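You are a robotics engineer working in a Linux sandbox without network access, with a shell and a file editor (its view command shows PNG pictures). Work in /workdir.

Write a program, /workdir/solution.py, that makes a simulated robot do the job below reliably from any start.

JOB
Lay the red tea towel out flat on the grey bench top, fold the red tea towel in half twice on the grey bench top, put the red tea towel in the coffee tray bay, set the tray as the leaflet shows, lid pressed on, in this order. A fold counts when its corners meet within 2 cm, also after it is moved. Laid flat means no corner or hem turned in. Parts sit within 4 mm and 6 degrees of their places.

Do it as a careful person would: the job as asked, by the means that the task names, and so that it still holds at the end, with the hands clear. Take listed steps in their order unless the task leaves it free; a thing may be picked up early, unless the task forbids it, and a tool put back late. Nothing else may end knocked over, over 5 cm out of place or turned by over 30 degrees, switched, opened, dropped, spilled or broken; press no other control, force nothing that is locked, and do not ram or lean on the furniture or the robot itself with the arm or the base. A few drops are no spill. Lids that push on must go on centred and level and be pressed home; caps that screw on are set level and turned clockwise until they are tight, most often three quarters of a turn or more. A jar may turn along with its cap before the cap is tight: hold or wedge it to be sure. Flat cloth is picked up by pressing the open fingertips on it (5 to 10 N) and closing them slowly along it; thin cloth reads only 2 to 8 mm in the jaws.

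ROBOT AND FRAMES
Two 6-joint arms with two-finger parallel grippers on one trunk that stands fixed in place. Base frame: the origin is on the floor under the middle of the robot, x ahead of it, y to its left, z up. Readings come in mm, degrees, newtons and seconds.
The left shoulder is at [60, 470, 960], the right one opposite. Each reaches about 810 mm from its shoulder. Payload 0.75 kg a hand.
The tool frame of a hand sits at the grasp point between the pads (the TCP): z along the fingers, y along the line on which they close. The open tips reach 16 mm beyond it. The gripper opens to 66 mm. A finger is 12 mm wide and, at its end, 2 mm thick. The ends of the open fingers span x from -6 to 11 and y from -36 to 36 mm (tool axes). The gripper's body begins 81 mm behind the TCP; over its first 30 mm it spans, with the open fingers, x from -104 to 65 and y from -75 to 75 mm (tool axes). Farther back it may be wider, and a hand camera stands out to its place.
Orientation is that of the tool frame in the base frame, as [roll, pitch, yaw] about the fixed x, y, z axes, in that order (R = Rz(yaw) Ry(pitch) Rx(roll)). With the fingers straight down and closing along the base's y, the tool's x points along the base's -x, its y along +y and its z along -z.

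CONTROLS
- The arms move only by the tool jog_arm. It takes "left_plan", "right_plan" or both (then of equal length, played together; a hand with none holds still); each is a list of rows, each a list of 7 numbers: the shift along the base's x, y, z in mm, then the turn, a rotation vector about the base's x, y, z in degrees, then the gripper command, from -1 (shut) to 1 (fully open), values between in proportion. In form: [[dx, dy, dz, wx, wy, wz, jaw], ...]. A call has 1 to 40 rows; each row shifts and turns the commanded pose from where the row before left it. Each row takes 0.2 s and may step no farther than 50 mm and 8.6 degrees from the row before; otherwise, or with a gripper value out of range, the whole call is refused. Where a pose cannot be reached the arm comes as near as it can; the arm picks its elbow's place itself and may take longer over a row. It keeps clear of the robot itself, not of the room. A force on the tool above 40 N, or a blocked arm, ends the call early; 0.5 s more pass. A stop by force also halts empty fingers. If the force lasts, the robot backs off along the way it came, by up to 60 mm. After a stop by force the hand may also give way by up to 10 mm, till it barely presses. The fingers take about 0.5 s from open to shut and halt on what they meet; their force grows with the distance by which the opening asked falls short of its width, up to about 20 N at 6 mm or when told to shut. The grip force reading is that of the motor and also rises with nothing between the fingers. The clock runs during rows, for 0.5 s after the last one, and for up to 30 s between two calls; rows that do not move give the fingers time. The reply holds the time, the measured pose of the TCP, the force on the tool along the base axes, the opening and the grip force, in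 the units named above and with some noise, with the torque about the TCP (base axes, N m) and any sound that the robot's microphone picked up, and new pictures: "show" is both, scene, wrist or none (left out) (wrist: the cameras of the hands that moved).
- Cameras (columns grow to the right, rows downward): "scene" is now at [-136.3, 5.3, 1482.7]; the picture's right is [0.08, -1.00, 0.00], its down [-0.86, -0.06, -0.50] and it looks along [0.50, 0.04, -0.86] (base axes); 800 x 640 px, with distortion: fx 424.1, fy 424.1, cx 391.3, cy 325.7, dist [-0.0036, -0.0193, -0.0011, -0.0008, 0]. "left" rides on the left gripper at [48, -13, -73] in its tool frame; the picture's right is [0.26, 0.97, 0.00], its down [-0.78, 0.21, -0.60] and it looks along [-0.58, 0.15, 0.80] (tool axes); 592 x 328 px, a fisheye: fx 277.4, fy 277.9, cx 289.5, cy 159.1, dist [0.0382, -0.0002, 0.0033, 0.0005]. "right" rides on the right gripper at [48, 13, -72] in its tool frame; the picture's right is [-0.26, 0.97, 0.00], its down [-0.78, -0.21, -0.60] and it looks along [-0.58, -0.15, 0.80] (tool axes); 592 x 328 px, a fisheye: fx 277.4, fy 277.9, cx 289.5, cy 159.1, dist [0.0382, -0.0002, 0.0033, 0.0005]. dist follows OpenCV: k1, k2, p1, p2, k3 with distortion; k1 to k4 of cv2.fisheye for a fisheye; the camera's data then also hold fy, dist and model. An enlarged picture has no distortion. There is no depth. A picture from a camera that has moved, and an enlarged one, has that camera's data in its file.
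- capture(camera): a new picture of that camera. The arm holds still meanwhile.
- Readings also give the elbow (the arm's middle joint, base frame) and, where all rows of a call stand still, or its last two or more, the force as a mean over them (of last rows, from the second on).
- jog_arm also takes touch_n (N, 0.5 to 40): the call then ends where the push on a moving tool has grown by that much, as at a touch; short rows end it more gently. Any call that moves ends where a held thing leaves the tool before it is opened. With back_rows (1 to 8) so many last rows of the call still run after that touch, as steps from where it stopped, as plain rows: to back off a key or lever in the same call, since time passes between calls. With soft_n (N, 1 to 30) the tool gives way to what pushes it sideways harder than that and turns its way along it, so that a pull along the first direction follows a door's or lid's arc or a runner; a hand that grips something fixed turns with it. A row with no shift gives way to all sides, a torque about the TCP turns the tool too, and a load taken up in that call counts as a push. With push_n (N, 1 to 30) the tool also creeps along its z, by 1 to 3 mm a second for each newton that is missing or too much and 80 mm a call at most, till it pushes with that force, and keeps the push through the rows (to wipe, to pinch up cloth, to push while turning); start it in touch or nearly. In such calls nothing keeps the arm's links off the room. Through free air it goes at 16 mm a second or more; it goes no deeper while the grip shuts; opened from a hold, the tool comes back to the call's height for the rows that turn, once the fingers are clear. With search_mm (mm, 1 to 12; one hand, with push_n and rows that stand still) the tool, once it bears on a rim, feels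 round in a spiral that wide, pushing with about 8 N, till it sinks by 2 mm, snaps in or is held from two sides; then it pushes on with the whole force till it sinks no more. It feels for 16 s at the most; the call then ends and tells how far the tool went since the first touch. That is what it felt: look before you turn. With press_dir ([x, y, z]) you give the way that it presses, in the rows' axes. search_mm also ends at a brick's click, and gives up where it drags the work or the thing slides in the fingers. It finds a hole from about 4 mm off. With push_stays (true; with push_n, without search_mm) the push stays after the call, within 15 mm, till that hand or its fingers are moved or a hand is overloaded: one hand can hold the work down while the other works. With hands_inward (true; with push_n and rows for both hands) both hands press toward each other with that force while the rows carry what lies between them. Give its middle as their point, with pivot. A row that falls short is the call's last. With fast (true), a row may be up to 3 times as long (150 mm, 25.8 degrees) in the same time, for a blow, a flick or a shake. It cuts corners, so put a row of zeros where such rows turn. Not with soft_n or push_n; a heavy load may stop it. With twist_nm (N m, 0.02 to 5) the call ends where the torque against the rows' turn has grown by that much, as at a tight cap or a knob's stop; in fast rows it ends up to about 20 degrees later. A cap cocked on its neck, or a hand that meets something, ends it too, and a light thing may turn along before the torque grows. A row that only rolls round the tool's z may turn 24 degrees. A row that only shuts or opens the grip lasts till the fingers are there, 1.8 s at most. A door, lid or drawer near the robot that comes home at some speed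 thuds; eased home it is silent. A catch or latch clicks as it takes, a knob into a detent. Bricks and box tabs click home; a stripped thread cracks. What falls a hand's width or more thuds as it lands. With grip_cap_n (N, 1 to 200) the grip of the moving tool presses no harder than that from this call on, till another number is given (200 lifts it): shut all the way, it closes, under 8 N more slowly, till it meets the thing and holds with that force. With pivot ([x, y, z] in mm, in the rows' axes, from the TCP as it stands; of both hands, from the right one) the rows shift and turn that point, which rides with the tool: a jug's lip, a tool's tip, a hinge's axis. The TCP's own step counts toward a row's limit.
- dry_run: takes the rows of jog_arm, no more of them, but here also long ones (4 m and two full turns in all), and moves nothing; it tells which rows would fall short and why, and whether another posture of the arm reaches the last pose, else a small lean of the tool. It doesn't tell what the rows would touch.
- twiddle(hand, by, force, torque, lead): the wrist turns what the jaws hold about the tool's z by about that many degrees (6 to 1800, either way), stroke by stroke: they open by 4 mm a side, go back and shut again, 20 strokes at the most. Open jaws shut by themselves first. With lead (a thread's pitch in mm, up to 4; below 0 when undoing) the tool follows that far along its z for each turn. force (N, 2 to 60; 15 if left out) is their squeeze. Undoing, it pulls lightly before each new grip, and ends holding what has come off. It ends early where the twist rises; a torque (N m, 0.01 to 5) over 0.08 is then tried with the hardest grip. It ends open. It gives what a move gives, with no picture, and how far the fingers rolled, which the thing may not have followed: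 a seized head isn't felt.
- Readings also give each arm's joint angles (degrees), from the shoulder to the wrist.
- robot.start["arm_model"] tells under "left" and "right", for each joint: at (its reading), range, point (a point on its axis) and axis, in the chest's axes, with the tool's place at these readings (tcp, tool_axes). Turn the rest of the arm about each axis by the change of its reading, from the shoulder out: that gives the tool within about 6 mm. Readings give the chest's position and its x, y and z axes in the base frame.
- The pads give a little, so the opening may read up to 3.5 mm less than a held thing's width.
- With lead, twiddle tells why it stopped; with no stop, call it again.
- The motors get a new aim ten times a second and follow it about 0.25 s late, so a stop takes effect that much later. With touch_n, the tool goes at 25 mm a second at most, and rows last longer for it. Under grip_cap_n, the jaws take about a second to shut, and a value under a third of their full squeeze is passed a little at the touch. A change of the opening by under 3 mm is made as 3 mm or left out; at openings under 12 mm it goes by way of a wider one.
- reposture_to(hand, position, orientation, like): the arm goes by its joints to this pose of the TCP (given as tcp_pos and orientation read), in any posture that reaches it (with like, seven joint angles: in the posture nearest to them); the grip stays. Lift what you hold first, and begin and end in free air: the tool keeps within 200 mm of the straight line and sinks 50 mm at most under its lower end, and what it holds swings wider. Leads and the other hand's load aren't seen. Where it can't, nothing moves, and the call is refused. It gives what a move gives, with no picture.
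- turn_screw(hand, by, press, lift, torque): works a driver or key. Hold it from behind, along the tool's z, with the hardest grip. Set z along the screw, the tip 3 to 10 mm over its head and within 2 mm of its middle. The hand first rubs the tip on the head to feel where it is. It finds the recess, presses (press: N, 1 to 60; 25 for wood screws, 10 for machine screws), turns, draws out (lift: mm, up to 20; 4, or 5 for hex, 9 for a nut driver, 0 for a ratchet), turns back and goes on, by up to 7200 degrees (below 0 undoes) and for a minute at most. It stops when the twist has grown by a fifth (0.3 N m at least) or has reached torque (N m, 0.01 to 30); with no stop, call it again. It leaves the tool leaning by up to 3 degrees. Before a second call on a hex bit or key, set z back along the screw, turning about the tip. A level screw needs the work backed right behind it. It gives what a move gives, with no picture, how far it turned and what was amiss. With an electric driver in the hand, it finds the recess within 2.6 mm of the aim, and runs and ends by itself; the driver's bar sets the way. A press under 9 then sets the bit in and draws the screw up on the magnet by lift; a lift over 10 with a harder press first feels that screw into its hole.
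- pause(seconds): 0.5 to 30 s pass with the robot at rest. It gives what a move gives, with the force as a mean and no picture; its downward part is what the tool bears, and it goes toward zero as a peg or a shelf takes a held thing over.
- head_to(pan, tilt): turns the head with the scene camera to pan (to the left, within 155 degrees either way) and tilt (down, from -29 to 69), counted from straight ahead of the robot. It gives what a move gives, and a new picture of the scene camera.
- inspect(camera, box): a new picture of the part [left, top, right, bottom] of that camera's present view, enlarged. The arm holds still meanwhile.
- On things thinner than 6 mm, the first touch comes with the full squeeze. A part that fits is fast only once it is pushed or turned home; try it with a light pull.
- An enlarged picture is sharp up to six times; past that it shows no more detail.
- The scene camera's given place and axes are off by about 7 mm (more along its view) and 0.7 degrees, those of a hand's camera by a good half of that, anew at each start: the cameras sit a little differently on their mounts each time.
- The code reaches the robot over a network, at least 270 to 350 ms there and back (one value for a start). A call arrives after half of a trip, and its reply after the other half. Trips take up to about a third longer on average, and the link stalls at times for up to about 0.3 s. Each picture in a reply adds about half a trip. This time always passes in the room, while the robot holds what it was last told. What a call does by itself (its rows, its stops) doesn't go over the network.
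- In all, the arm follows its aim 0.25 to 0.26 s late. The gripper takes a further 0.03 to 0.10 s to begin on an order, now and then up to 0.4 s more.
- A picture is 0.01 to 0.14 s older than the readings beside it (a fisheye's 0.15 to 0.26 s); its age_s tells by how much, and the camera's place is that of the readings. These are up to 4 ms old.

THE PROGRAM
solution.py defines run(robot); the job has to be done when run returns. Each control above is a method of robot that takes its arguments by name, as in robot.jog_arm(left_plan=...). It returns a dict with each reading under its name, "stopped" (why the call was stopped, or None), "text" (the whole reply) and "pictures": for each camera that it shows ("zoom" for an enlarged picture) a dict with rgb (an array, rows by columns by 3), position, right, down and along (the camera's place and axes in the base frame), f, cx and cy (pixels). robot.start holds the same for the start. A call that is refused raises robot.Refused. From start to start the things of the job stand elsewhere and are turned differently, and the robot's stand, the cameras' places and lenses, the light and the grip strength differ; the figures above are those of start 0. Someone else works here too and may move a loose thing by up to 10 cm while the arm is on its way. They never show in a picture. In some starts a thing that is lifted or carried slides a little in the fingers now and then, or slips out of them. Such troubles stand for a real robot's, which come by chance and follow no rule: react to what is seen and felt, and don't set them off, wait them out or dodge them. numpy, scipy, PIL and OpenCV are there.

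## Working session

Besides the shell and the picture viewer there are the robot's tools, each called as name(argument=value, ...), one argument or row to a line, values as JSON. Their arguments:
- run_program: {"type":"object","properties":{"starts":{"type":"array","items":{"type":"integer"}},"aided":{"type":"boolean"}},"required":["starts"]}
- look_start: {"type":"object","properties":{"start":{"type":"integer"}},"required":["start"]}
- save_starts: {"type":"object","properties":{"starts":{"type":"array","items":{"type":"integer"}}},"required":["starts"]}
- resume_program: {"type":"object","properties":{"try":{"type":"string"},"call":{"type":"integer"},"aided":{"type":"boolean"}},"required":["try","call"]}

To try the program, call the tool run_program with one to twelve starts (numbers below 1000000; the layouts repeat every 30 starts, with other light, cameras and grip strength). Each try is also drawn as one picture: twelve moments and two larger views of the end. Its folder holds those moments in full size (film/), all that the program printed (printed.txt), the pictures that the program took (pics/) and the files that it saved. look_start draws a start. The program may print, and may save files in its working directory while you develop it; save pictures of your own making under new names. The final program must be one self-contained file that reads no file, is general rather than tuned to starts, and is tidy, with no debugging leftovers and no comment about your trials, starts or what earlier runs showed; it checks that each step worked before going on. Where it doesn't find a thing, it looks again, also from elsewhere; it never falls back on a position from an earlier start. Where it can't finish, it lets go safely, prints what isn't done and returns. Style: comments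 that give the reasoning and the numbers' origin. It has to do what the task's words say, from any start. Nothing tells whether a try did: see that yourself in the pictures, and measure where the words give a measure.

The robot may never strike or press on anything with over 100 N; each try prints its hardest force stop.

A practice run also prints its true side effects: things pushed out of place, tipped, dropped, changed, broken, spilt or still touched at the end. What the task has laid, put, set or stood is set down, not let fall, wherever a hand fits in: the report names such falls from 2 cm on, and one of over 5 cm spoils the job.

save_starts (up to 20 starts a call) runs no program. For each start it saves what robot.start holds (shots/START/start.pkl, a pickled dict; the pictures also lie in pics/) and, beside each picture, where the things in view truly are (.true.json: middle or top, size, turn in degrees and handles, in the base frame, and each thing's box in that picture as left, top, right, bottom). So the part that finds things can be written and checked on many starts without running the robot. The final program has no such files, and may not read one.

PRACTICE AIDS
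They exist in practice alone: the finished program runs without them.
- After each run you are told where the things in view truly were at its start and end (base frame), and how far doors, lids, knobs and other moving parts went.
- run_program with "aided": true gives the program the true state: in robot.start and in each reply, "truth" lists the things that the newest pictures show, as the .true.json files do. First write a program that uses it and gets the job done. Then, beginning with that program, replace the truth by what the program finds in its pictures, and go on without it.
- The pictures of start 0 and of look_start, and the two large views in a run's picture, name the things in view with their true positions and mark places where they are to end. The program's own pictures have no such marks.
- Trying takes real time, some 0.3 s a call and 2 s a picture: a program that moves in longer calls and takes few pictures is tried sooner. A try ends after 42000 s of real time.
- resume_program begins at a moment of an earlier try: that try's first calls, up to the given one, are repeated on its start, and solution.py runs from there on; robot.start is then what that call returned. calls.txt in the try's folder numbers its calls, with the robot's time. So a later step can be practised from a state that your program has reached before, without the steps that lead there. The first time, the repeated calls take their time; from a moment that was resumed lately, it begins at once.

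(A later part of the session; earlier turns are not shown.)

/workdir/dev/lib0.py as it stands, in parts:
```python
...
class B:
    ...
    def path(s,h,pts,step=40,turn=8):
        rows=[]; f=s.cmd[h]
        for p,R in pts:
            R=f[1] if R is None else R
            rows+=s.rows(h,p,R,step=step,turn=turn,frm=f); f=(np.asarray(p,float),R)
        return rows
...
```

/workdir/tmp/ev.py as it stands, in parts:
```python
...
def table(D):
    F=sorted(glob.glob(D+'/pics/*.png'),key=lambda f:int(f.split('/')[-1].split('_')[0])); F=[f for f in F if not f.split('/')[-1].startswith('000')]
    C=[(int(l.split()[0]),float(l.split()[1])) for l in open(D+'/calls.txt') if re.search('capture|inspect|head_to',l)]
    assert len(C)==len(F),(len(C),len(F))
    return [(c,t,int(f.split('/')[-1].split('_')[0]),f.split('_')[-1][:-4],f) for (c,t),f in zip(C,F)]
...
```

run_program(
  starts=[115,116,117,118,119,120,121,122,123,124,125,126],
)

```text
start 115: the program ran to its end; ended at 4583 s after 2283 calls; force stops 0; side effects: none; picture: runs/180_start115/film.png
truly, at the start (base frame, mm): red tea towel middle [525.0, 385.0, 763.0], its own corners [[554.0, 440.0, 753.0], [624.0, 331.0, 764.0], [534.0, 353.0, 789.0], [464.0, 463.0, 741.0]], 26% lying open; grey bench top top [675.0, 60.0, 740.0], turned -90.0 degrees; coffee tray bay top [495.0, 33.0, 745.0], turned -90.0 degrees; espresso cup middle [365.0, -298.0, 777.0], turned -90.0 degrees; espresso cup middle [449.0, -337.0, 777.0], turned -70.0 degrees; espresso cup middle [394.0, -430.0, 774.0], turned 12.0 degrees; espresso cup middle [632.0, -386.0, 777.0], turned 153.0 degrees; sugar pot middle [533.0, -298.0, 779.0], turned -90.0 degrees; milk flask middle [670.0, -305.0, 782.0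], turned -6.0 degrees; sugar pot lid middle [533.0, -382.0, 762.0], turned -90.0 degrees; coffee tray middle [495.0, -50.0, 755.0], turned -90.0 degrees; crockery board middle [485.0, -340.0, 744.0], turned -90.0 degrees
truly, at the end (base frame, mm): red tea towel middle [482.0, 38.0, 757.0], its own corners [[551.0, -58.0, 747.0], [555.0, -51.0, 748.0], [554.0, -51.0, 747.0], [541.0, -58.0, 750.0]], 22% lying open; grey bench top top [675.0, 60.0, 740.0], turned -90.0 degrees; coffee tray bay top [501.0, 38.0, 745.0], turned -92.0 degrees; espresso cup middle [491.0, -179.0, 775.0], turned -82.0 degrees; espresso cup middle [496.0, -101.0, 775.0], turned -48.0 degrees; espresso cup middle [416.0, -176.0, 775.0], turned 51.0 degrees; espresso cup middle [419.0, -98.0, 775.0], turned -169.0 degrees; sugar pot middle [571.0, -105.0, 777.0], turned -74.0 degrees; milk flask middle [568.0, -182.0, 784.0], turned 7.0 degrees; sugar pot lid middle [571.0, -105.0, 817.0], turned -64.0 degrees
truly, parts that move: brown carton left bottom flap turns from 90 (shut) to 0 (open) degrees: 0 at the start, 0 to 0 on the way, 0 at the end; brown carton front bottom flap turns from 90 (shut) to 0 (open) degrees: 0 at the start, 0 to 0 on the way, 0 at the end; brown carton back bottom flap turns from 90 (shut) to 0 (open) degrees: 0 at the start, 0 to 0 on the way, 0 at the end; brown carton right bottom flap turns from 90 (shut) to 0 (open) degrees: -0 at the start, -0 to -0 on the way, -0 at the end
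After 580 s, the second fold is askew (27 mm). Starting the towel again.
After 729 s, the towel left the fingers. Starting the towel again.
After 903 s, the towel left the fingers. Starting the towel again.
After 1733 s, a layer slipped in the second fold. Starting the towel again.
After 2259 s, a corner could not be scooped up. Starting the towel again.
After 2461 s, the near hem does not lie free. Starting the towel again.
After 2895 s, a corner could not be scooped up. Starting the towel again.
returned by itself after 156 min

start 116: the program ran to its end; ended at 5489 s after 2761 calls; force stops 0; side effects: ct towel is still touched; picture: runs/180_start116/film.png
truly, at the start (base frame, mm): red tea towel middle [454.0, 261.0, 761.0], its own corners [[445.0, 329.0, 741.0], [549.0, 266.0, 748.0], [446.0, 202.0, 794.0], [331.0, 311.0, 741.0]], 27% lying open; grey bench top top [625.0, -40.0, 740.0], turned -90.0 degrees; coffee tray bay top [445.0, -67.0, 745.0], turned -90.0 degrees; espresso cup middle [315.0, -398.0, 777.0], turned -90.0 degrees; espresso cup middle [395.0, -411.0, 777.0], turned 120.0 degrees; espresso cup middle [322.0, -505.0, 777.0], turned -94.0 degrees; espresso cup middle [404.0, -502.0, 777.0], turned 109.0 degrees; sugar pot middle [483.0, -398.0, 779.0], turned -90.0 degrees; milk flask middle [619.0, -444.0, 782.0], turned -147.0 degrees; sugar pot lid middle [495.0, -480.0, 762.0], turned -91.0 degrees; coffee tray middle [445.0, -150.0, 755.0], turned -90.0 degrees; crockery board middle [435.0, -440.0, 744.0], turned -90.0 degrees
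truly, at the end (base frame, mm): red tea towel middle [376.0, 20.0, 1201.0], its own corners [[325.0, 146.0, 1141.0], [330.0, -86.0, 1177.0], [346.0, -71.0, 1201.0], [374.0, 83.0, 1112.0]], 19% lying open; grey bench top top [625.0, -40.0, 740.0], turned -90.0 degrees; coffee tray bay top [456.0, 491.0, 745.0], turned -86.0 degrees; espresso cup middle [315.0, -398.0, 777.0], turned -90.0 degrees; espresso cup middle [395.0, -411.0, 777.0], turned 120.0 degrees; espresso cup middle [322.0, -505.0, 777.0], turned -94.0 degrees; espresso cup middle [404.0, -502.0, 777.0], turned 109.0 degrees; sugar pot middle [483.0, -398.0, 779.0], turned -90.0 degrees; milk flask middle [619.0, -444.0, 782.0], turned -147.0 degrees; sugar pot lid middle [495.0, -480.0, 762.0], turned -91.0 degrees
After 662 s, a corner could not be scooped up. Starting the towel again.
After 1050 s, the near hem does not lie free. Starting the towel again.
After 1720 s, the second fold is askew (65 mm). Starting the towel again.
After 2491 s, the first fold is askew (21 mm). Starting the towel again.
After 3384 s, the towel does not lie flat. Starting the towel again.
After 3538 s, no tip of the triangle lies free. Starting the towel again.
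After 3858 s, the near hem does not lie free. Starting the towel again.
After 4291 s, a corner could not be scooped up. Starting the towel again.
After 4554 s, two opposite corners could not be caught. Starting the towel again.
After 4698 s, no tip of the triangle lies free. Starting the towel again.
After 5174 s, a corner could not be scooped up. Starting the towel again.
After 5400 s, the near hem does not lie free. Starting the towel again.
CUT by the practice harness

start 117: the program ran to its end; ended at 4127 s after 2280 calls; force stops 0; side effects: ct towel on the floor; picture: runs/180_start117/film.png
truly, at the start (base frame, mm): red tea towel middle [461.0, 323.0, 764.0], its own corners [[463.0, 369.0, 741.0], [558.0, 223.0, 741.0], [488.0, 284.0, 767.0], [409.0, 405.0, 741.0]], 23% lying open; grey bench top top [625.0, 60.0, 740.0], turned -90.0 degrees; coffee tray bay top [445.0, 33.0, 745.0], turned -90.0 degrees; espresso cup middle [315.0, -295.0, 777.0], turned -90.0 degrees; espresso cup middle [399.0, -294.0, 777.0], turned -90.0 degrees; espresso cup middle [315.0, -379.0, 777.0], turned -90.0 degrees; espresso cup middle [398.0, -405.0, 777.0], turned 94.0 degrees; sugar pot middle [483.0, -294.0, 779.0], turned -90.0 degrees; milk flask middle [614.0, -339.0, 783.0], turned 3.0 degrees; sugar pot lid middle [504.0, -375.0, 762.0], turned 52.0 degrees; coffee tray middle [445.0, -50.0, 755.0], turned -90.0 degrees; crockery board middle [435.0, -336.0, 744.0], turned -90.0 degrees
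truly, at the end (base frame, mm): red tea towel middle [168.0, -737.0, 12.0], its own corners [[325.0, -700.0, 1.0], [123.0, -763.0, 15.0], [6.0, -693.0, 1.0], [118.0, -661.0, 13.0]], 38% lying open; grey bench top top [625.0, 60.0, 740.0], turned -90.0 degrees; coffee tray bay top [453.0, 570.0, 745.0], turned -87.0 degrees; espresso cup middle [315.0, -295.0, 777.0], turned -90.0 degrees; espresso cup middle [399.0, -294.0, 777.0], turned -90.0 degrees; espresso cup middle [315.0, -379.0, 777.0], turned -90.0 degrees; espresso cup middle [398.0, -405.0, 777.0], turned 94.0 degrees; sugar pot middle [483.0, -294.0, 779.0], turned -90.0 degrees; milk flask middle [614.0, -339.0, 783.0], turned 3.0 degrees; sugar pot lid middle [504.0, -377.0, 762.0], turned 53.0 degrees; coffee tray middle [456.0, 486.0, 755.0], turned -87.0 degrees
 is not in sight. Starting the towel again.
After 3131 s, the towel is not in sight. Starting the towel again.
After 3160 s, the towel is not in sight. Starting the towel again.
After 3190 s, the towel is not in sight. Starting the towel again.
After 3219 s, the towel is not in sight. Starting the towel again.
After 3249 s, the towel is not in sight. Starting the towel again.
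After 3278 s, the towel is not in sight. Starting the towel again.
After 3308 s, the towel is not in sight. Starting the towel again.
After 3337 s, the towel is not in sight. Starting the towel again.
After 3367 s, the towel is not in sight. Starting the towel again.
After 3396 s, the towel is not in sight. Starting the towel again.
After 3426 s, the towel is not in sight. Starting the towel again.
After 3455 s, the towel is not in sight. Starting the towel again.
After 3485 s, the towel is not in sight. Starting the towel again.
After 3514 s, the towel is not in sight. Starting the towel again.
After 3544 s, the towel is not in sight. Starting the towel again.
After 3574 s, the towel is not in sight. Starting the towel again.
After 3603 s, the towel is not in sight. Starting the towel again.
After 3633 s, the towel is not in sight. Starting the towel again.
After 3662 s, the towel is not in sight. Starting the towel again.
After 3692 s, the towel is not in sight. Starting the towel again.
After 3721 s, the towel is not in sight. Starting the towel again.
After 3751 s, the towel is not in sight. Starting the towel again.
After 3780 s, the towel is not in sight. Starting the towel again.
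After 3810 s, the towel is not in sight. Starting the towel again.
After 3839 s, the towel is not in sight. Starting the towel again.
After 3869 s, the towel is not in sight. Starting the towel again.
After 3898 s, the towel is not in sight. Starting the towel again.
After 3928 s, the towel is not in sight. Starting the towel again.
After 3957 s, the towel is not in sight. Starting the towel again.
After 3986 s, the towel is not in sight. Starting the towel again.
After 4016 s, the towel is not in sight. Starting the towel again.
After 4045 s, the towel is not in sight. Starting the towel again.
After 4075 s, the towel is not in sight. Starting the towel again.
After 4104 s, the towel is not in sight. Starting the towel again.
Stopped: the towel would not come out right. Not done: lay the towel flat, fold it twice and put it in the bay; put the tray back; set the tray.
returned by itself after 101 min

start 118: the program ran to its end; ended at 2802 s after 1627 calls; force stops 0; side effects: ct towel on the floor; picture: runs/180_start118/film.png
truly, at the start (base frame, mm): red tea towel middle [343.0, 387.0, 764.0], its own corners [[367.0, 442.0, 755.0], [430.0, 369.0, 765.0], [353.0, 371.0, 776.0], [287.0, 465.0, 741.0]], 21% lying open; grey bench top top [575.0, 60.0, 740.0], turned -90.0 degrees; coffee tray bay top [395.0, 33.0, 745.0], turned -90.0 degrees; espresso cup middle [269.0, -290.0, 777.0], turned -92.0 degrees; espresso cup middle [353.0, -294.0, 777.0], turned -92.0 degrees; espresso cup middle [256.0, -401.0, 777.0], turned -100.0 degrees; espresso cup middle [348.0, -422.0, 775.0], turned -163.0 degrees; sugar pot middle [436.0, -297.0, 779.0], turned -92.0 degrees; milk flask middle [543.0, -320.0, 786.0], turned 133.0 degrees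; sugar pot lid middle [448.0, -397.0, 762.0], turned -36.0 degrees; coffee tray middle [395.0, -50.0, 755.0], turned -90.0 degrees; crockery board middle [387.0, -337.0, 744.0], turned -92.0 degrees
truly, at the end (base frame, mm): red tea towel middle [304.0, -623.0, 16.0], its own corners [[444.0, -556.0, 4.0], [172.0, -764.0, 16.0], [267.0, -603.0, 13.0], [375.0, -531.0, 35.0]], 29% lying open; grey bench top top [575.0, 60.0, 740.0], turned -90.0 degrees; coffee tray bay top [381.0, 557.0, 745.0], turned -96.0 degrees; espresso cup middle [269.0, -290.0, 777.0], turned -92.0 degrees; espresso cup middle [353.0, -294.0, 777.0], turned -92.0 degrees; espresso cup middle [256.0, -401.0, 777.0], turned -100.0 degrees; espresso cup middle [348.0, -422.0, 775.0], turned -163.0 degrees; sugar pot middle [436.0, -297.0, 779.0], turned -92.0 degrees; milk flask middle [543.0, -320.0, 786.0], turned 133.0 degrees; sugar pot lid middle [448.0, -397.0, 762.0], turned -36.0 degrees; coffee tray middle [373.0, 474.0, 755.0], turned -96.0 degrees
l is not in sight. Starting the towel again.
After 1794 s, the towel is not in sight. Starting the towel again.
After 1823 s, the towel is not in sight. Starting the towel again.
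After 1854 s, the towel is not in sight. Starting the towel again.
After 1883 s, the towel is not in sight. Starting the towel again.
After 1913 s, the towel is not in sight. Starting the towel again.
After 1943 s, the towel is not in sight. Starting the towel again.
After 1973 s, the towel is not in sight. Starting the towel again.
After 2003 s, the towel is not in sight. Starting the towel again.
After 2032 s, the towel is not in sight. Starting the towel again.
After 2062 s, the towel is not in sight. Starting the towel again.
After 2092 s, the towel is not in sight. Starting the towel again.
After 2122 s, the towel is not in sight. Starting the towel again.
After 2152 s, the towel is not in sight. Starting the towel again.
After 2182 s, the towel is not in sight. Starting the towel again.
After 2212 s, the towel is not in sight. Starting the towel again.
After 2242 s, the towel is not in sight. Starting the towel again.
After 2271 s, the towel is not in sight. Starting the towel again.
After 2302 s, the towel is not in sight. Starting the towel again.
After 2331 s, the towel is not in sight. Starting the towel again.
After 2361 s, the towel is not in sight. Starting the towel again.
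After 2391 s, the towel is not in sight. Starting the towel again.
After 2421 s, the towel is not in sight. Starting the towel again.
After 2451 s, the towel is not in sight. Starting the towel again.
After 2481 s, the towel is not in sight. Starting the towel again.
After 2511 s, the towel is not in sight. Starting the towel again.
After 2541 s, the towel is not in sight. Starting the towel again.
After 2571 s, the towel is not in sight. Starting the towel again.
After 2601 s, the towel is not in sight. Starting the towel again.
After 2630 s, the towel is not in sight. Starting the towel again.
After 2660 s, the towel is not in sight. Starting the towel again.
After 2690 s, the towel is not in sight. Starting the towel again.
After 2720 s, the towel is not in sight. Starting the towel again.
After 2750 s, the towel is not in sight. Starting the towel again.
After 2780 s, the towel is not in sight. Starting the towel again.
Stopped: the towel would not come out right. Not done: lay the towel flat, fold it twice and put it in the bay; put the tray back; set the tray.
returned by itself after 46 min

start 119: the program ran to its end; ended at 5286 s after 2668 calls; force stops 0; side effects: ct towel is still touched; picture: runs/180_start119/film.png
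truly, at the start (base frame, mm): red tea towel middle [382.0, 379.0, 760.0], its own corners [[415.0, 416.0, 746.0], [463.0, 334.0, 746.0], [392.0, 335.0, 783.0], [290.0, 462.0, 741.0]], 26% lying open; grey bench top top [575.0, 110.0, 740.0], turned -90.0 degrees; coffee tray bay top [395.0, 83.0, 745.0], turned -90.0 degrees; espresso cup middle [267.0, -253.0, 777.0], turned -87.0 degrees; espresso cup middle [350.0, -249.0, 777.0], turned -87.0 degrees; espresso cup middle [270.0, -337.0, 777.0], turned -87.0 degrees; espresso cup middle [347.0, -354.0, 777.0], turned -119.0 degrees; sugar pot middle [434.0, -245.0, 779.0], turned -87.0 degrees; milk flask middle [537.0, -247.0, 786.0], turned -136.0 degrees; sugar pot lid middle [465.0, -332.0, 762.0], turned -15.0 degrees; coffee tray middle [395.0, 0.0, 755.0], turned -90.0 degrees; crockery board middle [388.0, -289.0, 744.0], turned -87.0 degrees
truly, at the end (base frame, mm): red tea towel middle [238.0, 65.0, 921.0], its own corners [[220.0, 258.0, 802.0], [241.0, -108.0, 758.0], [239.0, -143.0, 1038.0], [204.0, 246.0, 1019.0]], 12% lying open; grey bench top top [575.0, 110.0, 740.0], turned -90.0 degrees; coffee tray bay top [414.0, 617.0, 745.0], turned -83.0 degrees; espresso cup middle [267.0, -253.0, 777.0], turned -87.0 degrees; espresso cup middle [350.0, -249.0, 777.0], turned -87.0 degrees; espresso cup middle [270.0, -337.0, 777.0], turned -87.0 degrees; espresso cup middle [347.0, -354.0, 777.0], turned -119.0 degrees; sugar pot middle [434.0, -245.0, 779.0], turned -87.0 degrees; milk flask middle [537.0, -247.0, 786.0], turned -136.0 degrees; sugar pot lid middle [465.0, -332.0, 762.0], turned -15.0 degrees; crockery board middle [388.0, -289.0, 744.0], turned -87.0 degrees
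After 887 s, the first fold is askew (72 mm). Starting the towel again.
After 1933 s, the towel does not lie flat. Starting the towel again.
After 2078 s, no tip of the triangle lies free. Starting the towel again.
After 2388 s, a corner could not be scooped up. Starting the towel again.
After 2567 s, the near hem does not lie free. Starting the towel again.
After 2708 s, no tip of the triangle lies free. Starting the towel again.
After 3274 s, the first fold is askew (67 mm). Starting the towel again.
After 3758 s, a corner could not be scooped up. Starting the towel again.
After 4207 s, the first fold is askew (25 mm). Starting the towel again.
After 4463 s, the cloth could not be pinched. Starting the towel again.
After 5055 s, the first fold is askew (92 mm). Starting the towel again.
CUT by the practice harness

start 120: the program ran to its end; ended at 5634 s after 2768 calls; force stops 0; side effects: ct towel is still touched; picture: runs/180_start120/film.png
truly, at the start (base frame, mm): red tea towel middle [454.0, 464.0, 760.0], its own corners [[468.0, 531.0, 741.0], [540.0, 422.0, 748.0], [477.0, 410.0, 784.0], [369.0, 550.0, 741.0]], 27% lying open; grey bench top top [625.0, 160.0, 740.0], turned -90.0 degrees; coffee tray bay top [445.0, 133.0, 745.0], turned -90.0 degrees; espresso cup middle [314.0, -205.0, 777.0], turned -88.0 degrees; espresso cup middle [398.0, -202.0, 777.0], turned -88.0 degrees; espresso cup middle [584.0, -310.0, 777.0], turned 0.0 degrees; espresso cup middle [396.0, -332.0, 775.0], turned -52.0 degrees; sugar pot middle [482.0, -199.0, 779.0], turned -88.0 degrees; milk flask middle [617.0, -209.0, 782.0], turned -23.0 degrees; sugar pot lid middle [485.0, -283.0, 762.0], turned -88.0 degrees; coffee tray middle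 [445.0, 50.0, 755.0], turned -90.0 degrees
truly, at the end (base frame, mm): red tea towel middle [468.0, 134.0, 747.0], its own corners [[607.0, 323.0, 741.0], [591.0, -59.0, 742.0], [302.0, -12.0, 741.0], [336.0, 267.0, 754.0]], 88% lying open; grey bench top top [625.0, 160.0, 740.0], turned -90.0 degrees; coffee tray bay top [435.0, 665.0, 745.0], turned -97.0 degrees; espresso cup middle [398.0, -202.0, 777.0], turned -88.0 degrees; espresso cup middle [584.0, -310.0, 777.0], turned 0.0 degrees; espresso cup middle [396.0, -332.0, 775.0], turned -52.0 degrees; sugar pot middle [482.0, -199.0, 779.0], turned -88.0 degrees; milk flask middle [617.0, -209.0, 782.0], turned -23.0 degrees; sugar pot lid middle [485.0, -283.0, 762.0], turned -88.0 degrees; crockery board middle [436.0, -243.0, 744.0], turned -88.0 degrees; leaflet middle [755.0, -30.0, 873.0], turned -90.0 degrees; coffee tray middle [425.0, 582.0, 755.0], turned -97.0 degrees
After 236 s, no tip of the triangle lies free. Starting the towel again.
After 306 s, no tip of the triangle lies free. Starting the towel again.
After 380 s, no tip of the triangle lies free. Starting the towel again.
After 450 s, no tip of the triangle lies free. Starting the towel again.
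After 1360 s, the fold came apart on the way (17 mm). Starting the towel again.
After 2060 s, the cloth could not be pinched. Starting the towel again.
After 2718 s, the first fold is askew (20 mm). Starting the towel again.
After 3197 s, two opposite corners could not be caught. Starting the towel again.
After 3731 s, the cloth could not be pinched. Starting the towel again.
After 3880 s, no tip of the triangle lies free. Starting the towel again.
After 4006 s, the towel left the fingers. Starting the towel again.
After 4160 s, the towel left the fingers. Starting the towel again.
After 4918 s, the fold came apart on the way (25 mm). Starting the towel again.
After 5068 s, no tip of the triangle lies free. Starting the towel again.
CUT by the practice harness

start 121: the program ran to its end; ended at 1409 s after 716 calls; force stops 0; side effects: none; picture: runs/180_start121/film.png
truly, at the start (base frame, mm): red tea towel middle [506.0, 326.0, 760.0], its own corners [[509.0, 397.0, 745.0], [605.0, 336.0, 757.0], [520.0, 271.0, 787.0], [401.0, 370.0, 741.0]], 27% lying open; grey bench top top [675.0, 10.0, 740.0], turned -90.0 degrees; coffee tray bay top [495.0, -17.0, 745.0], turned -90.0 degrees; espresso cup middle [366.0, -399.0, 777.0], turned -55.0 degrees; espresso cup middle [449.0, -348.0, 777.0], turned -90.0 degrees; espresso cup middle [624.0, -481.0, 774.0], turned -118.0 degrees; espresso cup middle [449.0, -432.0, 777.0], turned -90.0 degrees; sugar pot middle [522.0, -352.0, 779.0], turned 76.0 degrees; milk flask middle [631.0, -339.0, 786.0], turned -46.0 degrees; sugar pot lid middle [533.0, -432.0, 762.0], turned -90.0 degrees; coffee tray middle [495.0, -100.0, 755.0], turned -90.0 degrees; crockery board middle [485.0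, -390.0, 744.0], turned -90.0 degrees; leaflet middle [805.0, -180.0, 873.0], turned -90.0 degrees
truly, at the end (base frame, mm): red tea towel middle [507.0, 5.0, 749.0], its own corners [[598.0, -67.0, 747.0], [593.0, -69.0, 751.0], [600.0, -67.0, 749.0], [602.0, -64.0, 748.0]], 26% lying open; grey bench top top [675.0, 10.0, 740.0], turned -90.0 degrees; coffee tray bay top [515.0, -2.0, 745.0], turned -94.0 degrees; espresso cup middle [428.0, -136.0, 775.0], turned -24.0 degrees; espresso cup middle [505.0, -142.0, 775.0], turned -70.0 degrees; espresso cup middle [423.0, -213.0, 775.0], turned -79.0 degrees; espresso cup middle [500.0, -219.0, 775.0], turned -60.0 degrees; sugar pot middle [580.0, -146.0, 777.0], turned 99.0 degrees; milk flask middle [576.0, -225.0, 784.0], turned -36.0 degrees; sugar pot lid middle [580.0, -147.0, 817.0], turned -61.0 degrees
truly, parts that move: brown carton left bottom flap turns from 90 (shut) to 0 (open) degrees: 0 at the start, 0 to 0 on the way, 0 at the end; brown carton front bottom flap turns from 90 (shut) to 0 (open) degrees: 0 at the start, 0 to 0 on the way, 0 at the end; brown carton back bottom flap turns from 90 (shut) to 0 (open) degrees: 0 at the start, 0 to 0 on the way, 0 at the end; brown carton right bottom flap turns from 90 (shut) to 0 (open) degrees: -0 at the start, -0 to -0 on the way, -0 at the end
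returned by itself after 43 min

start 122: the program ran to its end; ended at 5333 s after 2690 calls; force stops 0; side effects: ct towel is still touched; picture: runs/180_start122/film.png
truly, at the start (base frame, mm): red tea towel middle [332.0, 327.0, 761.0], its own corners [[353.0, 397.0, 743.0], [428.0, 305.0, 763.0], [341.0, 194.0, 741.0], [248.0, 415.0, 741.0]], 26% lying open; grey bench top top [575.0, 10.0, 740.0], turned -90.0 degrees; coffee tray bay top [395.0, -17.0, 745.0], turned -90.0 degrees; espresso cup middle [280.0, -345.0, 777.0], turned -94.0 degrees; espresso cup middle [364.0, -351.0, 777.0], turned -94.0 degrees; espresso cup middle [275.0, -429.0, 777.0], turned -94.0 degrees; espresso cup middle [345.0, -438.0, 777.0], turned 4.0 degrees; sugar pot middle [448.0, -356.0, 779.0], turned -94.0 degrees; milk flask middle [535.0, -395.0, 786.0], turned 73.0 degrees; sugar pot lid middle [455.0, -427.0, 762.0], turned 178.0 degrees; coffee tray middle [395.0, -100.0, 755.0], turned -90.0 degrees; crockery board middle [397.0, -395.0, 744.0], turned -94.0 degrees; leaflet middle [705.0, -180.0, 873.0], turned -90.0 degrees
truly, at the end (base frame, mm): red tea towel middle [378.0, -13.0, 1249.0], its own corners [[424.0, -36.0, 1029.0], [324.0, -39.0, 1211.0], [352.0, -54.0, 1488.0], [386.0, -70.0, 1151.0]], 8% lying open; grey bench top top [575.0, 10.0, 740.0], turned -90.0 degrees; coffee tray bay top [389.0, 506.0, 745.0], turned -92.0 degrees; espresso cup middle [280.0, -345.0, 777.0], turned -94.0 degrees; espresso cup middle [364.0, -351.0, 777.0], turned -94.0 degrees; espresso cup middle [275.0, -429.0, 777.0], turned -94.0 degrees; espresso cup middle [345.0, -438.0, 777.0], turned 4.0 degrees; sugar pot middle [448.0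, -356.0, 779.0], turned -94.0 degrees; milk flask middle [535.0, -395.0, 786.0], turned 73.0 degrees; sugar pot lid middle [455.0, -427.0, 762.0], turned 178.0 degrees; leaflet middle [711.0, -179.0, 873.0], turned -90.0 degrees
After 799 s, the corners do not meet (18 mm). Starting the towel again.
After 1469 s, the fold came apart on the way (23 mm). Starting the towel again.
After 2086 s, a corner could not be scooped up. Starting the towel again.
After 2440 s, the towel left the fingers. Starting the towel again.
After 2804 s, the first fold is askew (21 mm). Starting the towel again.
After 3114 s, two opposite corners could not be caught. Starting the towel again.
After 3332 s, the near hem does not lie free. Starting the towel again.
After 4131 s, the towel left the fingers. Starting the towel again.
After 4195 s, no tip of the triangle lies free. Starting the towel again.
After 4263 s, no tip of the triangle lies free. Starting the towel again.
After 4329 s, no tip of the triangle lies free. Starting the towel again.
After 4398 s, no tip of the triangle lies free. Starting the towel again.
After 4468 s, no tip of the triangle lies free. Starting the towel again.
After 4535 s, no tip of the triangle lies free. Starting the towel again.
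After 4605 s, no tip of the triangle lies free. Starting the towel again.
After 4674 s, no tip of the triangle lies free. Starting the towel again.
After 4742 s, no tip of the triangle lies free. Starting the towel again.
After 4809 s, no tip of the triangle lies free. Starting the towel again.
After 4875 s, no tip of the triangle lies free. Starting the towel again.
After 4942 s, no tip of the triangle lies free. Starting the towel again.
After 5012 s, no tip of the triangle lies free. Starting the towel again.
After 5085 s, no tip of the triangle lies free. Starting the towel again.
After 5152 s, no tip of the triangle lies free. Starting the towel again.
After 5220 s, no tip of the triangle lies free. Starting the towel again.
After 5287 s, no tip of the triangle lies free. Starting the towel again.
CUT by the practice harness

start 123: the program ran to its end; ended at 5358 s after 2708 calls; force stops 0; side effects: ct towel is still touched; picture: runs/180_start123/film.png
truly, at the start (base frame, mm): red tea towel middle [438.0, 255.0, 762.0], its own corners [[495.0, 318.0, 759.0], [527.0, 190.0, 765.0], [367.0, 120.0, 741.0], [398.0, 354.0, 742.0]], 29% lying open; grey bench top top [625.0, -40.0, 740.0], turned -90.0 degrees; coffee tray bay top [445.0, -67.0, 745.0], turned -90.0 degrees; espresso cup middle [338.0, -392.0, 777.0], turned -92.0 degrees; espresso cup middle [422.0, -396.0, 777.0], turned -92.0 degrees; espresso cup middle [337.0, -486.0, 777.0], turned -120.0 degrees; espresso cup middle [419.0, -480.0, 777.0], turned -92.0 degrees; sugar pot middle [506.0, -399.0, 779.0], turned -92.0 degrees; milk flask middle [600.0, -443.0, 786.0], turned -97.0 degrees; sugar pot lid middle [503.0, -483.0, 762.0], turned -92.0 degrees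; coffee tray middle [445.0, -150.0, 755.0], turned -90.0 degrees; crockery board middle [456.0, -439.0, 744.0], turned -92.0 degrees; leaflet middle [759.0, -237.0, 873.0], turned -91.0 degrees
truly, at the end (base frame, mm): red tea towel middle [361.0, -21.0, 1185.0], its own corners [[350.0, 100.0, 1209.0], [336.0, -88.0, 1223.0], [410.0, -86.0, 1313.0], [338.0, 121.0, 1198.0]], 20% lying open; grey bench top top [625.0, -40.0, 740.0], turned -90.0 degrees; coffee tray bay top [436.0, 463.0, 745.0], turned -99.0 degrees; espresso cup middle [338.0, -392.0, 777.0], turned -92.0 degrees; espresso cup middle [422.0, -396.0, 777.0], turned -92.0 degrees; espresso cup middle [337.0, -486.0, 777.0], turned -120.0 degrees; espresso cup middle [419.0, -480.0, 777.0], turned -92.0 degrees; sugar pot middle [506.0, -399.0, 779.0], turned -92.0 degrees; milk flask middle [600.0, -443.0, 786.0], turned -97.0 degrees; sugar pot lid middle [503.0, -483.0, 762.0], turned -92.0 degrees
After 402 s, the towel left the fingers. Starting the towel again.
After 1104 s, the towel's far end does not lie flat. Starting the towel again.
After 1548 s, two opposite corners could not be caught. Starting the towel again.
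After 1723 s, the towel left the fingers. Starting the towel again.
After 2265 s, the first fold is askew (34 mm). Starting the towel again.
After 3121 s, the towel does not show four corners. Starting the towel again.
After 3820 s, the towel's far end does not lie flat. Starting the towel again.
After 4595 s, the first fold is askew (21 mm). Starting the towel again.
After 5118 s, the first fold is askew (20 mm). Starting the towel again.
CUT by the practice harness

start 124: the program ran to its end; ended at 2093 s after 1038 calls; force stops 1, the hardest at 43 N; side effects: none; picture: runs/180_start124/film.png
truly, at the start (base frame, mm): red tea towel middle [457.0, 397.0, 759.0], its own corners [[452.0, 465.0, 741.0], [556.0, 372.0, 765.0], [495.0, 297.0, 768.0], [366.0, 450.0, 743.0]], 29% lying open; grey bench top top [625.0, 110.0, 740.0], turned -90.0 degrees; coffee tray bay top [445.0, 83.0, 745.0], turned -90.0 degrees; espresso cup middle [327.0, -249.0, 777.0], turned -89.0 degrees; espresso cup middle [411.0, -247.0, 777.0], turned -89.0 degrees; espresso cup middle [383.0, -381.0, 774.0], turned 131.0 degrees; espresso cup middle [594.0, -331.0, 777.0], turned 117.0 degrees; sugar pot middle [495.0, -246.0, 779.0], turned -89.0 degrees; milk flask middle [600.0, -241.0, 786.0], turned -24.0 degrees; sugar pot lid middle [496.0, -330.0, 762.0], turned -89.0 degrees; coffee tray middle [445.0, 0.0, 755.0], turned -90.0 degrees
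truly, at the end (base frame, mm): red tea towel middle [430.0, 80.0, 750.0], its own corners [[529.0, 15.0, 749.0], [529.0, 23.0, 751.0], [517.0, 16.0, 752.0], [529.0, 10.0, 747.0]], 26% lying open; grey bench top top [625.0, 110.0, 740.0], turned -90.0 degrees; coffee tray bay top [434.0, 82.0, 745.0], turned -89.0 degrees; espresso cup middle [439.0, -135.0, 775.0], turned -87.0 degrees; espresso cup middle [436.0, -57.0, 775.0], turned -74.0 degrees; espresso cup middle [361.0, -136.0, 775.0], turned 167.0 degrees; espresso cup middle [360.0, -59.0, 775.0], turned 154.0 degrees; sugar pot middle [513.0, -57.0, 777.0], turned -73.0 degrees; milk flask middle [516.0, -133.0, 784.0], turned -11.0 degrees; sugar pot lid middle [513.0, -57.0, 816.0], turned -61.0 degrees
After 574 s, the second fold is askew (28 mm). Starting the towel again.
After 874 s, the towel left the fingers. Starting the towel again.
returned by itself after 69 min

start 125: the program ran to its end; ended at 4429 s after 2085 calls; force stops 0; side effects: none; picture: runs/180_start125/film.png
truly, at the start (base frame, mm): red tea towel middle [324.0, 334.0, 760.0], its own corners [[370.0, 402.0, 741.0], [414.0, 282.0, 761.0], [206.0, 214.0, 741.0], [286.0, 436.0, 742.0]], 29% lying open; grey bench top top [575.0, 10.0, 740.0], turned -90.0 degrees; coffee tray bay top [395.0, -17.0, 745.0], turned -90.0 degrees; espresso cup middle [265.0, -348.0, 777.0], turned -90.0 degrees; espresso cup middle [349.0, -348.0, 777.0], turned -90.0 degrees; espresso cup middle [265.0, -432.0, 777.0], turned -90.0 degrees; espresso cup middle [350.0, -441.0, 777.0], turned 134.0 degrees; sugar pot middle [433.0, -348.0, 779.0], turned -90.0 degrees; milk flask middle [532.0, -397.0, 786.0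], turned -167.0 degrees; sugar pot lid middle [470.0, -477.0, 759.0], turned 105.0 degrees; coffee tray middle [395.0, -100.0, 755.0], turned -90.0 degrees; crockery board middle [385.0, -390.0, 744.0], turned -90.0 degrees; leaflet middle [711.0, -218.0, 873.0], turned -91.0 degrees
truly, at the end (base frame, mm): red tea towel middle [387.0, -10.0, 749.0], its own corners [[479.0, -77.0, 753.0], [483.0, -77.0, 749.0], [484.0, -75.0, 750.0], [487.0, -76.0, 752.0]], 26% lying open; grey bench top top [575.0, 10.0, 740.0], turned -90.0 degrees; coffee tray bay top [394.0, -12.0, 745.0], turned -89.0 degrees; espresso cup middle [397.0, -229.0, 775.0], turned -165.0 degrees; espresso cup middle [397.0, -150.0, 775.0], turned -68.0 degrees; espresso cup middle [320.0, -229.0, 775.0], turned -139.0 degrees; espresso cup middle [319.0, -152.0, 775.0], turned -100.0 degrees; sugar pot middle [472.0, -150.0, 777.0], turned -63.0 degrees; milk flask middle [475.0, -227.0, 784.0], turned -143.0 degrees; sugar pot lid middle [472.0, -150.0, 817.0], turned 141.0 degrees; crockery board middle [385.0, -390.0, 744.0], turned -90.0 degrees
After 687 s, the second fold is askew (37 mm). Starting the towel again.
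After 1458 s, the corners do not meet (17 mm). Starting the towel again.
After 1850 s, a corner could not be scooped up. Starting the towel again.
After 2076 s, no tip of the triangle lies free. Starting the towel again.
After 2778 s, the towel does not lie flat. Starting the towel again.
returned by itself after 149 min

start 126: the program ran to its end; ended at 1554 s after 755 calls; force stops 0; side effects: none; picture: runs/180_start126/film.png
truly, at the start (base frame, mm): red tea towel middle [418.0, 301.0, 760.0], its own corners [[425.0, 365.0, 741.0], [528.0, 279.0, 758.0], [436.0, 148.0, 741.0], [334.0, 353.0, 743.0]], 31% lying open; grey bench top top [575.0, 60.0, 740.0], turned -90.0 degrees; coffee tray bay top [395.0, 33.0, 745.0], turned -90.0 degrees; espresso cup middle [265.0, -298.0, 777.0], turned -90.0 degrees; espresso cup middle [349.0, -298.0, 777.0], turned -90.0 degrees; espresso cup middle [265.0, -382.0, 777.0], turned -90.0 degrees; espresso cup middle [349.0, -382.0, 777.0], turned -90.0 degrees; sugar pot middle [433.0, -298.0, 779.0], turned -90.0 degrees; milk flask middle [531.0, -344.0, 786.0], turned 66.0 degrees; sugar pot lid middle [436.0, -410.0, 762.0], turned -176.0 degrees; coffee tray middle [395.0, -50.0, 755.0], turned -90.0 degrees; crockery board middle [385.0, -340.0, 744.0], turned -90.0 degrees; leaflet middle [705.0, -130.0, 873.0], turned -90.0 degrees
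truly, at the end (base frame, mm): red tea towel middle [385.0, 50.0, 750.0], its own corners [[476.0, -24.0, 757.0], [471.0, -19.0, 754.0], [477.0, -21.0, 747.0], [469.0, -25.0, 756.0]], 26% lying open; grey bench top top [575.0, 60.0, 740.0], turned -90.0 degrees; coffee tray bay top [393.0, 49.0, 745.0], turned -90.0 degrees; espresso cup middle [392.0, -169.0, 775.0], turned -104.0 degrees; espresso cup middle [393.0, -90.0, 775.0], turned -73.0 degrees; espresso cup middle [316.0, -168.0, 775.0], turned -104.0 degrees; espresso cup middle [315.0, -91.0, 775.0], turned -54.0 degrees; sugar pot middle [468.0, -91.0, 777.0], turned -69.0 degrees; milk flask middle [469.0, -169.0, 784.0], turned 88.0 degrees; sugar pot lid middle [468.0, -91.0, 816.0], turned -144.0 degrees
returned by itself after 47 min
```

```bash
cd /workdir && cp tmp/final_180.py solution.py; for s in 117 118; do grep -v "not in sight" runs/180_start$s/printed.txt | head -8; grep -m1 "not in sight" runs/180_start$s/printed.txt; done; cat tmp/pp.py | head -20; sed -n 1,25p tmp/ev.py; head -3 runs/180_start118/calls.txt | cut -c1-200
```

```text
After 1136 s, the fold came apart on the way (31 mm). Starting the towel again.
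After 1354 s, the towel left the fingers. Starting the towel again.
After 1486 s, the towel left the fingers. Starting the towel again.
After 1554 s, no tip of the triangle lies free. Starting the towel again.
Stopped: the towel would not come out right. Not done: lay the towel flat, fold it twice and put it in the bay; put the tray back; set the tray.
returned by itself after 101 min
After 1892 s, the towel is not in sight on the bench. Starting the towel again.
Stopped: the towel would not come out right. Not done: lay the towel flat, fold it twice and put it in the bay; put the tray back; set the tray.
returned by itself after 46 min
After 420 s, the towel is not in sight on the bench. Starting the towel again.
# pp.py cols S:a-b[:kind] | S:n,n ...  (run 172 default or RUNsS)
import sys,glob,cv2,numpy as np
cols=int(sys.argv[1]); ims=[]
for a in sys.argv[2:]:
    s,r,*k=a.split(':'); run,s=s.split('s') if 's' in s else ('172',s)
    F=sorted(glob.glob('/workdir/runs/%s_start%s/pics/*.png'%(run,s)),key=lambda f:int(f.split('/')[-1].split('_')[0]))
    for f in F:
        n=int(f.split('/')[-1].split('_')[0])
        ok=any((int(p.split('-')[0])<=n<=int(p.split('-')[-1])) for p in r.split(','))
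        if ok and (not k or any(x in f.split('/')[-1] for x in k[0].split(','))):
            im=cv2.imread(f); w=1500//cols; im=cv2.resize(im,(w,int(w*im.shape[0]/im.shape[1])),interpolation=cv2.INTER_AREA)
            cv2.putText(im,'%s:%d'%(s,n),(3,14),0,.5,(0,255,255),1); ims.append(im)
rows=[]
for i in range(0,len(ims),cols):
    r=ims[i:i+cols]; h=max(x.shape[0] for x in r); o=np.zeros((h,1500//cols*cols,3),np.uint8)
    for j,x in enumerate(r): o[:x.shape[0],j*x.shape[1]:(j+1)*x.shape[1]]=x
    rows.append(o)
cv2.imwrite('/workdir/tmp/m.png',np.vstack(rows)); print(len(ims))
# ev.py [RUN] : list of events with picture numbers
import sys,re,glob
def table(D):
    F=sorted(glob.glob(D+'/pics/*.png'),key=lambda f:int(f.split('/')[-1].split('_')[0])); F=[f for f in F if not f.split('/')[-1].startswith('000')]
    C=[(int(l.split()[0]),float(l.split()[1])) for l in open(D+'/calls.txt') if re.search('capture|inspect|head_to',l)]
    assert len(C)==len(F),(len(C),len(F))
    return [(c,t,int(f.split('/')[-1].split('_')[0]),f.split('_')[-1][:-4],f) for (c,t),f in zip(C,F)]
def events(D):
    return [(float(m[1]),m[2]) for m in (re.match(r'After (\d+) s, (.*?)\. Start',l) for l in open(D+'/printed.txt')) if m]
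if __name__=='__main__':
  for D in sorted(glob.glob('/workdir/runs/%s_*'%sys.argv[1])):
    T=table(D)
    for t,e in events(D):
        if re.search(sys.argv[2],e):
            B=[r for r in T if r[1]<=t+.6][-int(sys.argv[3]):]
            print(D[-2:],int(t),e[:34],' '.join('%d%s'%(r[2],r[3][0]) for r in B))
1 4.8 s jog_arm
2 6.2 s head_to
3 7.8 s inspect
```

```bash
cd /workdir && cat > tmp/lost.py <<'E'
import sys,cv2,numpy as np
sys.path.insert(0,'/workdir/tmp')
from ev import table
rows=[]
for s,t in ((117,1892),(118,420),(122,4330)):
    T=[r for r in table('/workdir/runs/180_start%d'%s) if r[1]<=t+.6]
    T=T[-5:] if s!=122 else [r for r in T if r[3]=='zoom'][-5:]
    ims=[]
    for r in T:
        im=cv2.resize(cv2.imread(r[4]),(320,240),interpolation=cv2.INTER_AREA); cv2.putText(im,'%d call %d t%d'%(s,r[0],r[1]),(3,14),0,.5,(0,255,255),1); ims.append(im)
    rows.append(np.hstack(ims))
cv2.imwrite('/workdir/tmp/m.png',np.vstack(rows))
E
timeout 30 python3 tmp/lost.py; awk '$2>375 && $2<421' runs/180_start118/calls.txt | paste -sd'|' | sed 's/ s jog_arm//g'; awk '$2>1845 && $2<1893' runs/180_start117/calls.txt | paste -sd'|' | sed 's/ s jog_arm//g'
```

```text
171 375.6|172 375.9 s capture|173 377.4|174 377.8 s capture|175 379.2|176 379.6 s capture|177 381.1|178 384.0|179 387.3|180 387.6 s capture|181 388.2 s capture|182 391.6|183 393.9|184 395.4|185 396.8|186 399.1|187 400.9 s pause|188 407.6|189 408.9|190 410.2|191 411.6 s pause|192 414.8|193 420.1|194 420.5 s capture
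899 1845.3 s capture|900 1846.7|901 1847.1 s capture|902 1848.7|903 1851.6|904 1854.8|905 1855.2 s capture|906 1855.7 s capture|907 1859.1|908 1861.2|909 1862.6|910 1863.9|911 1866.1|912 1868.0 s pause|913 1874.7|914 1876.3|915 1882.2|916 1883.6 s pause|917 1886.8|918 1892.1|919 1892.4 s capture
```

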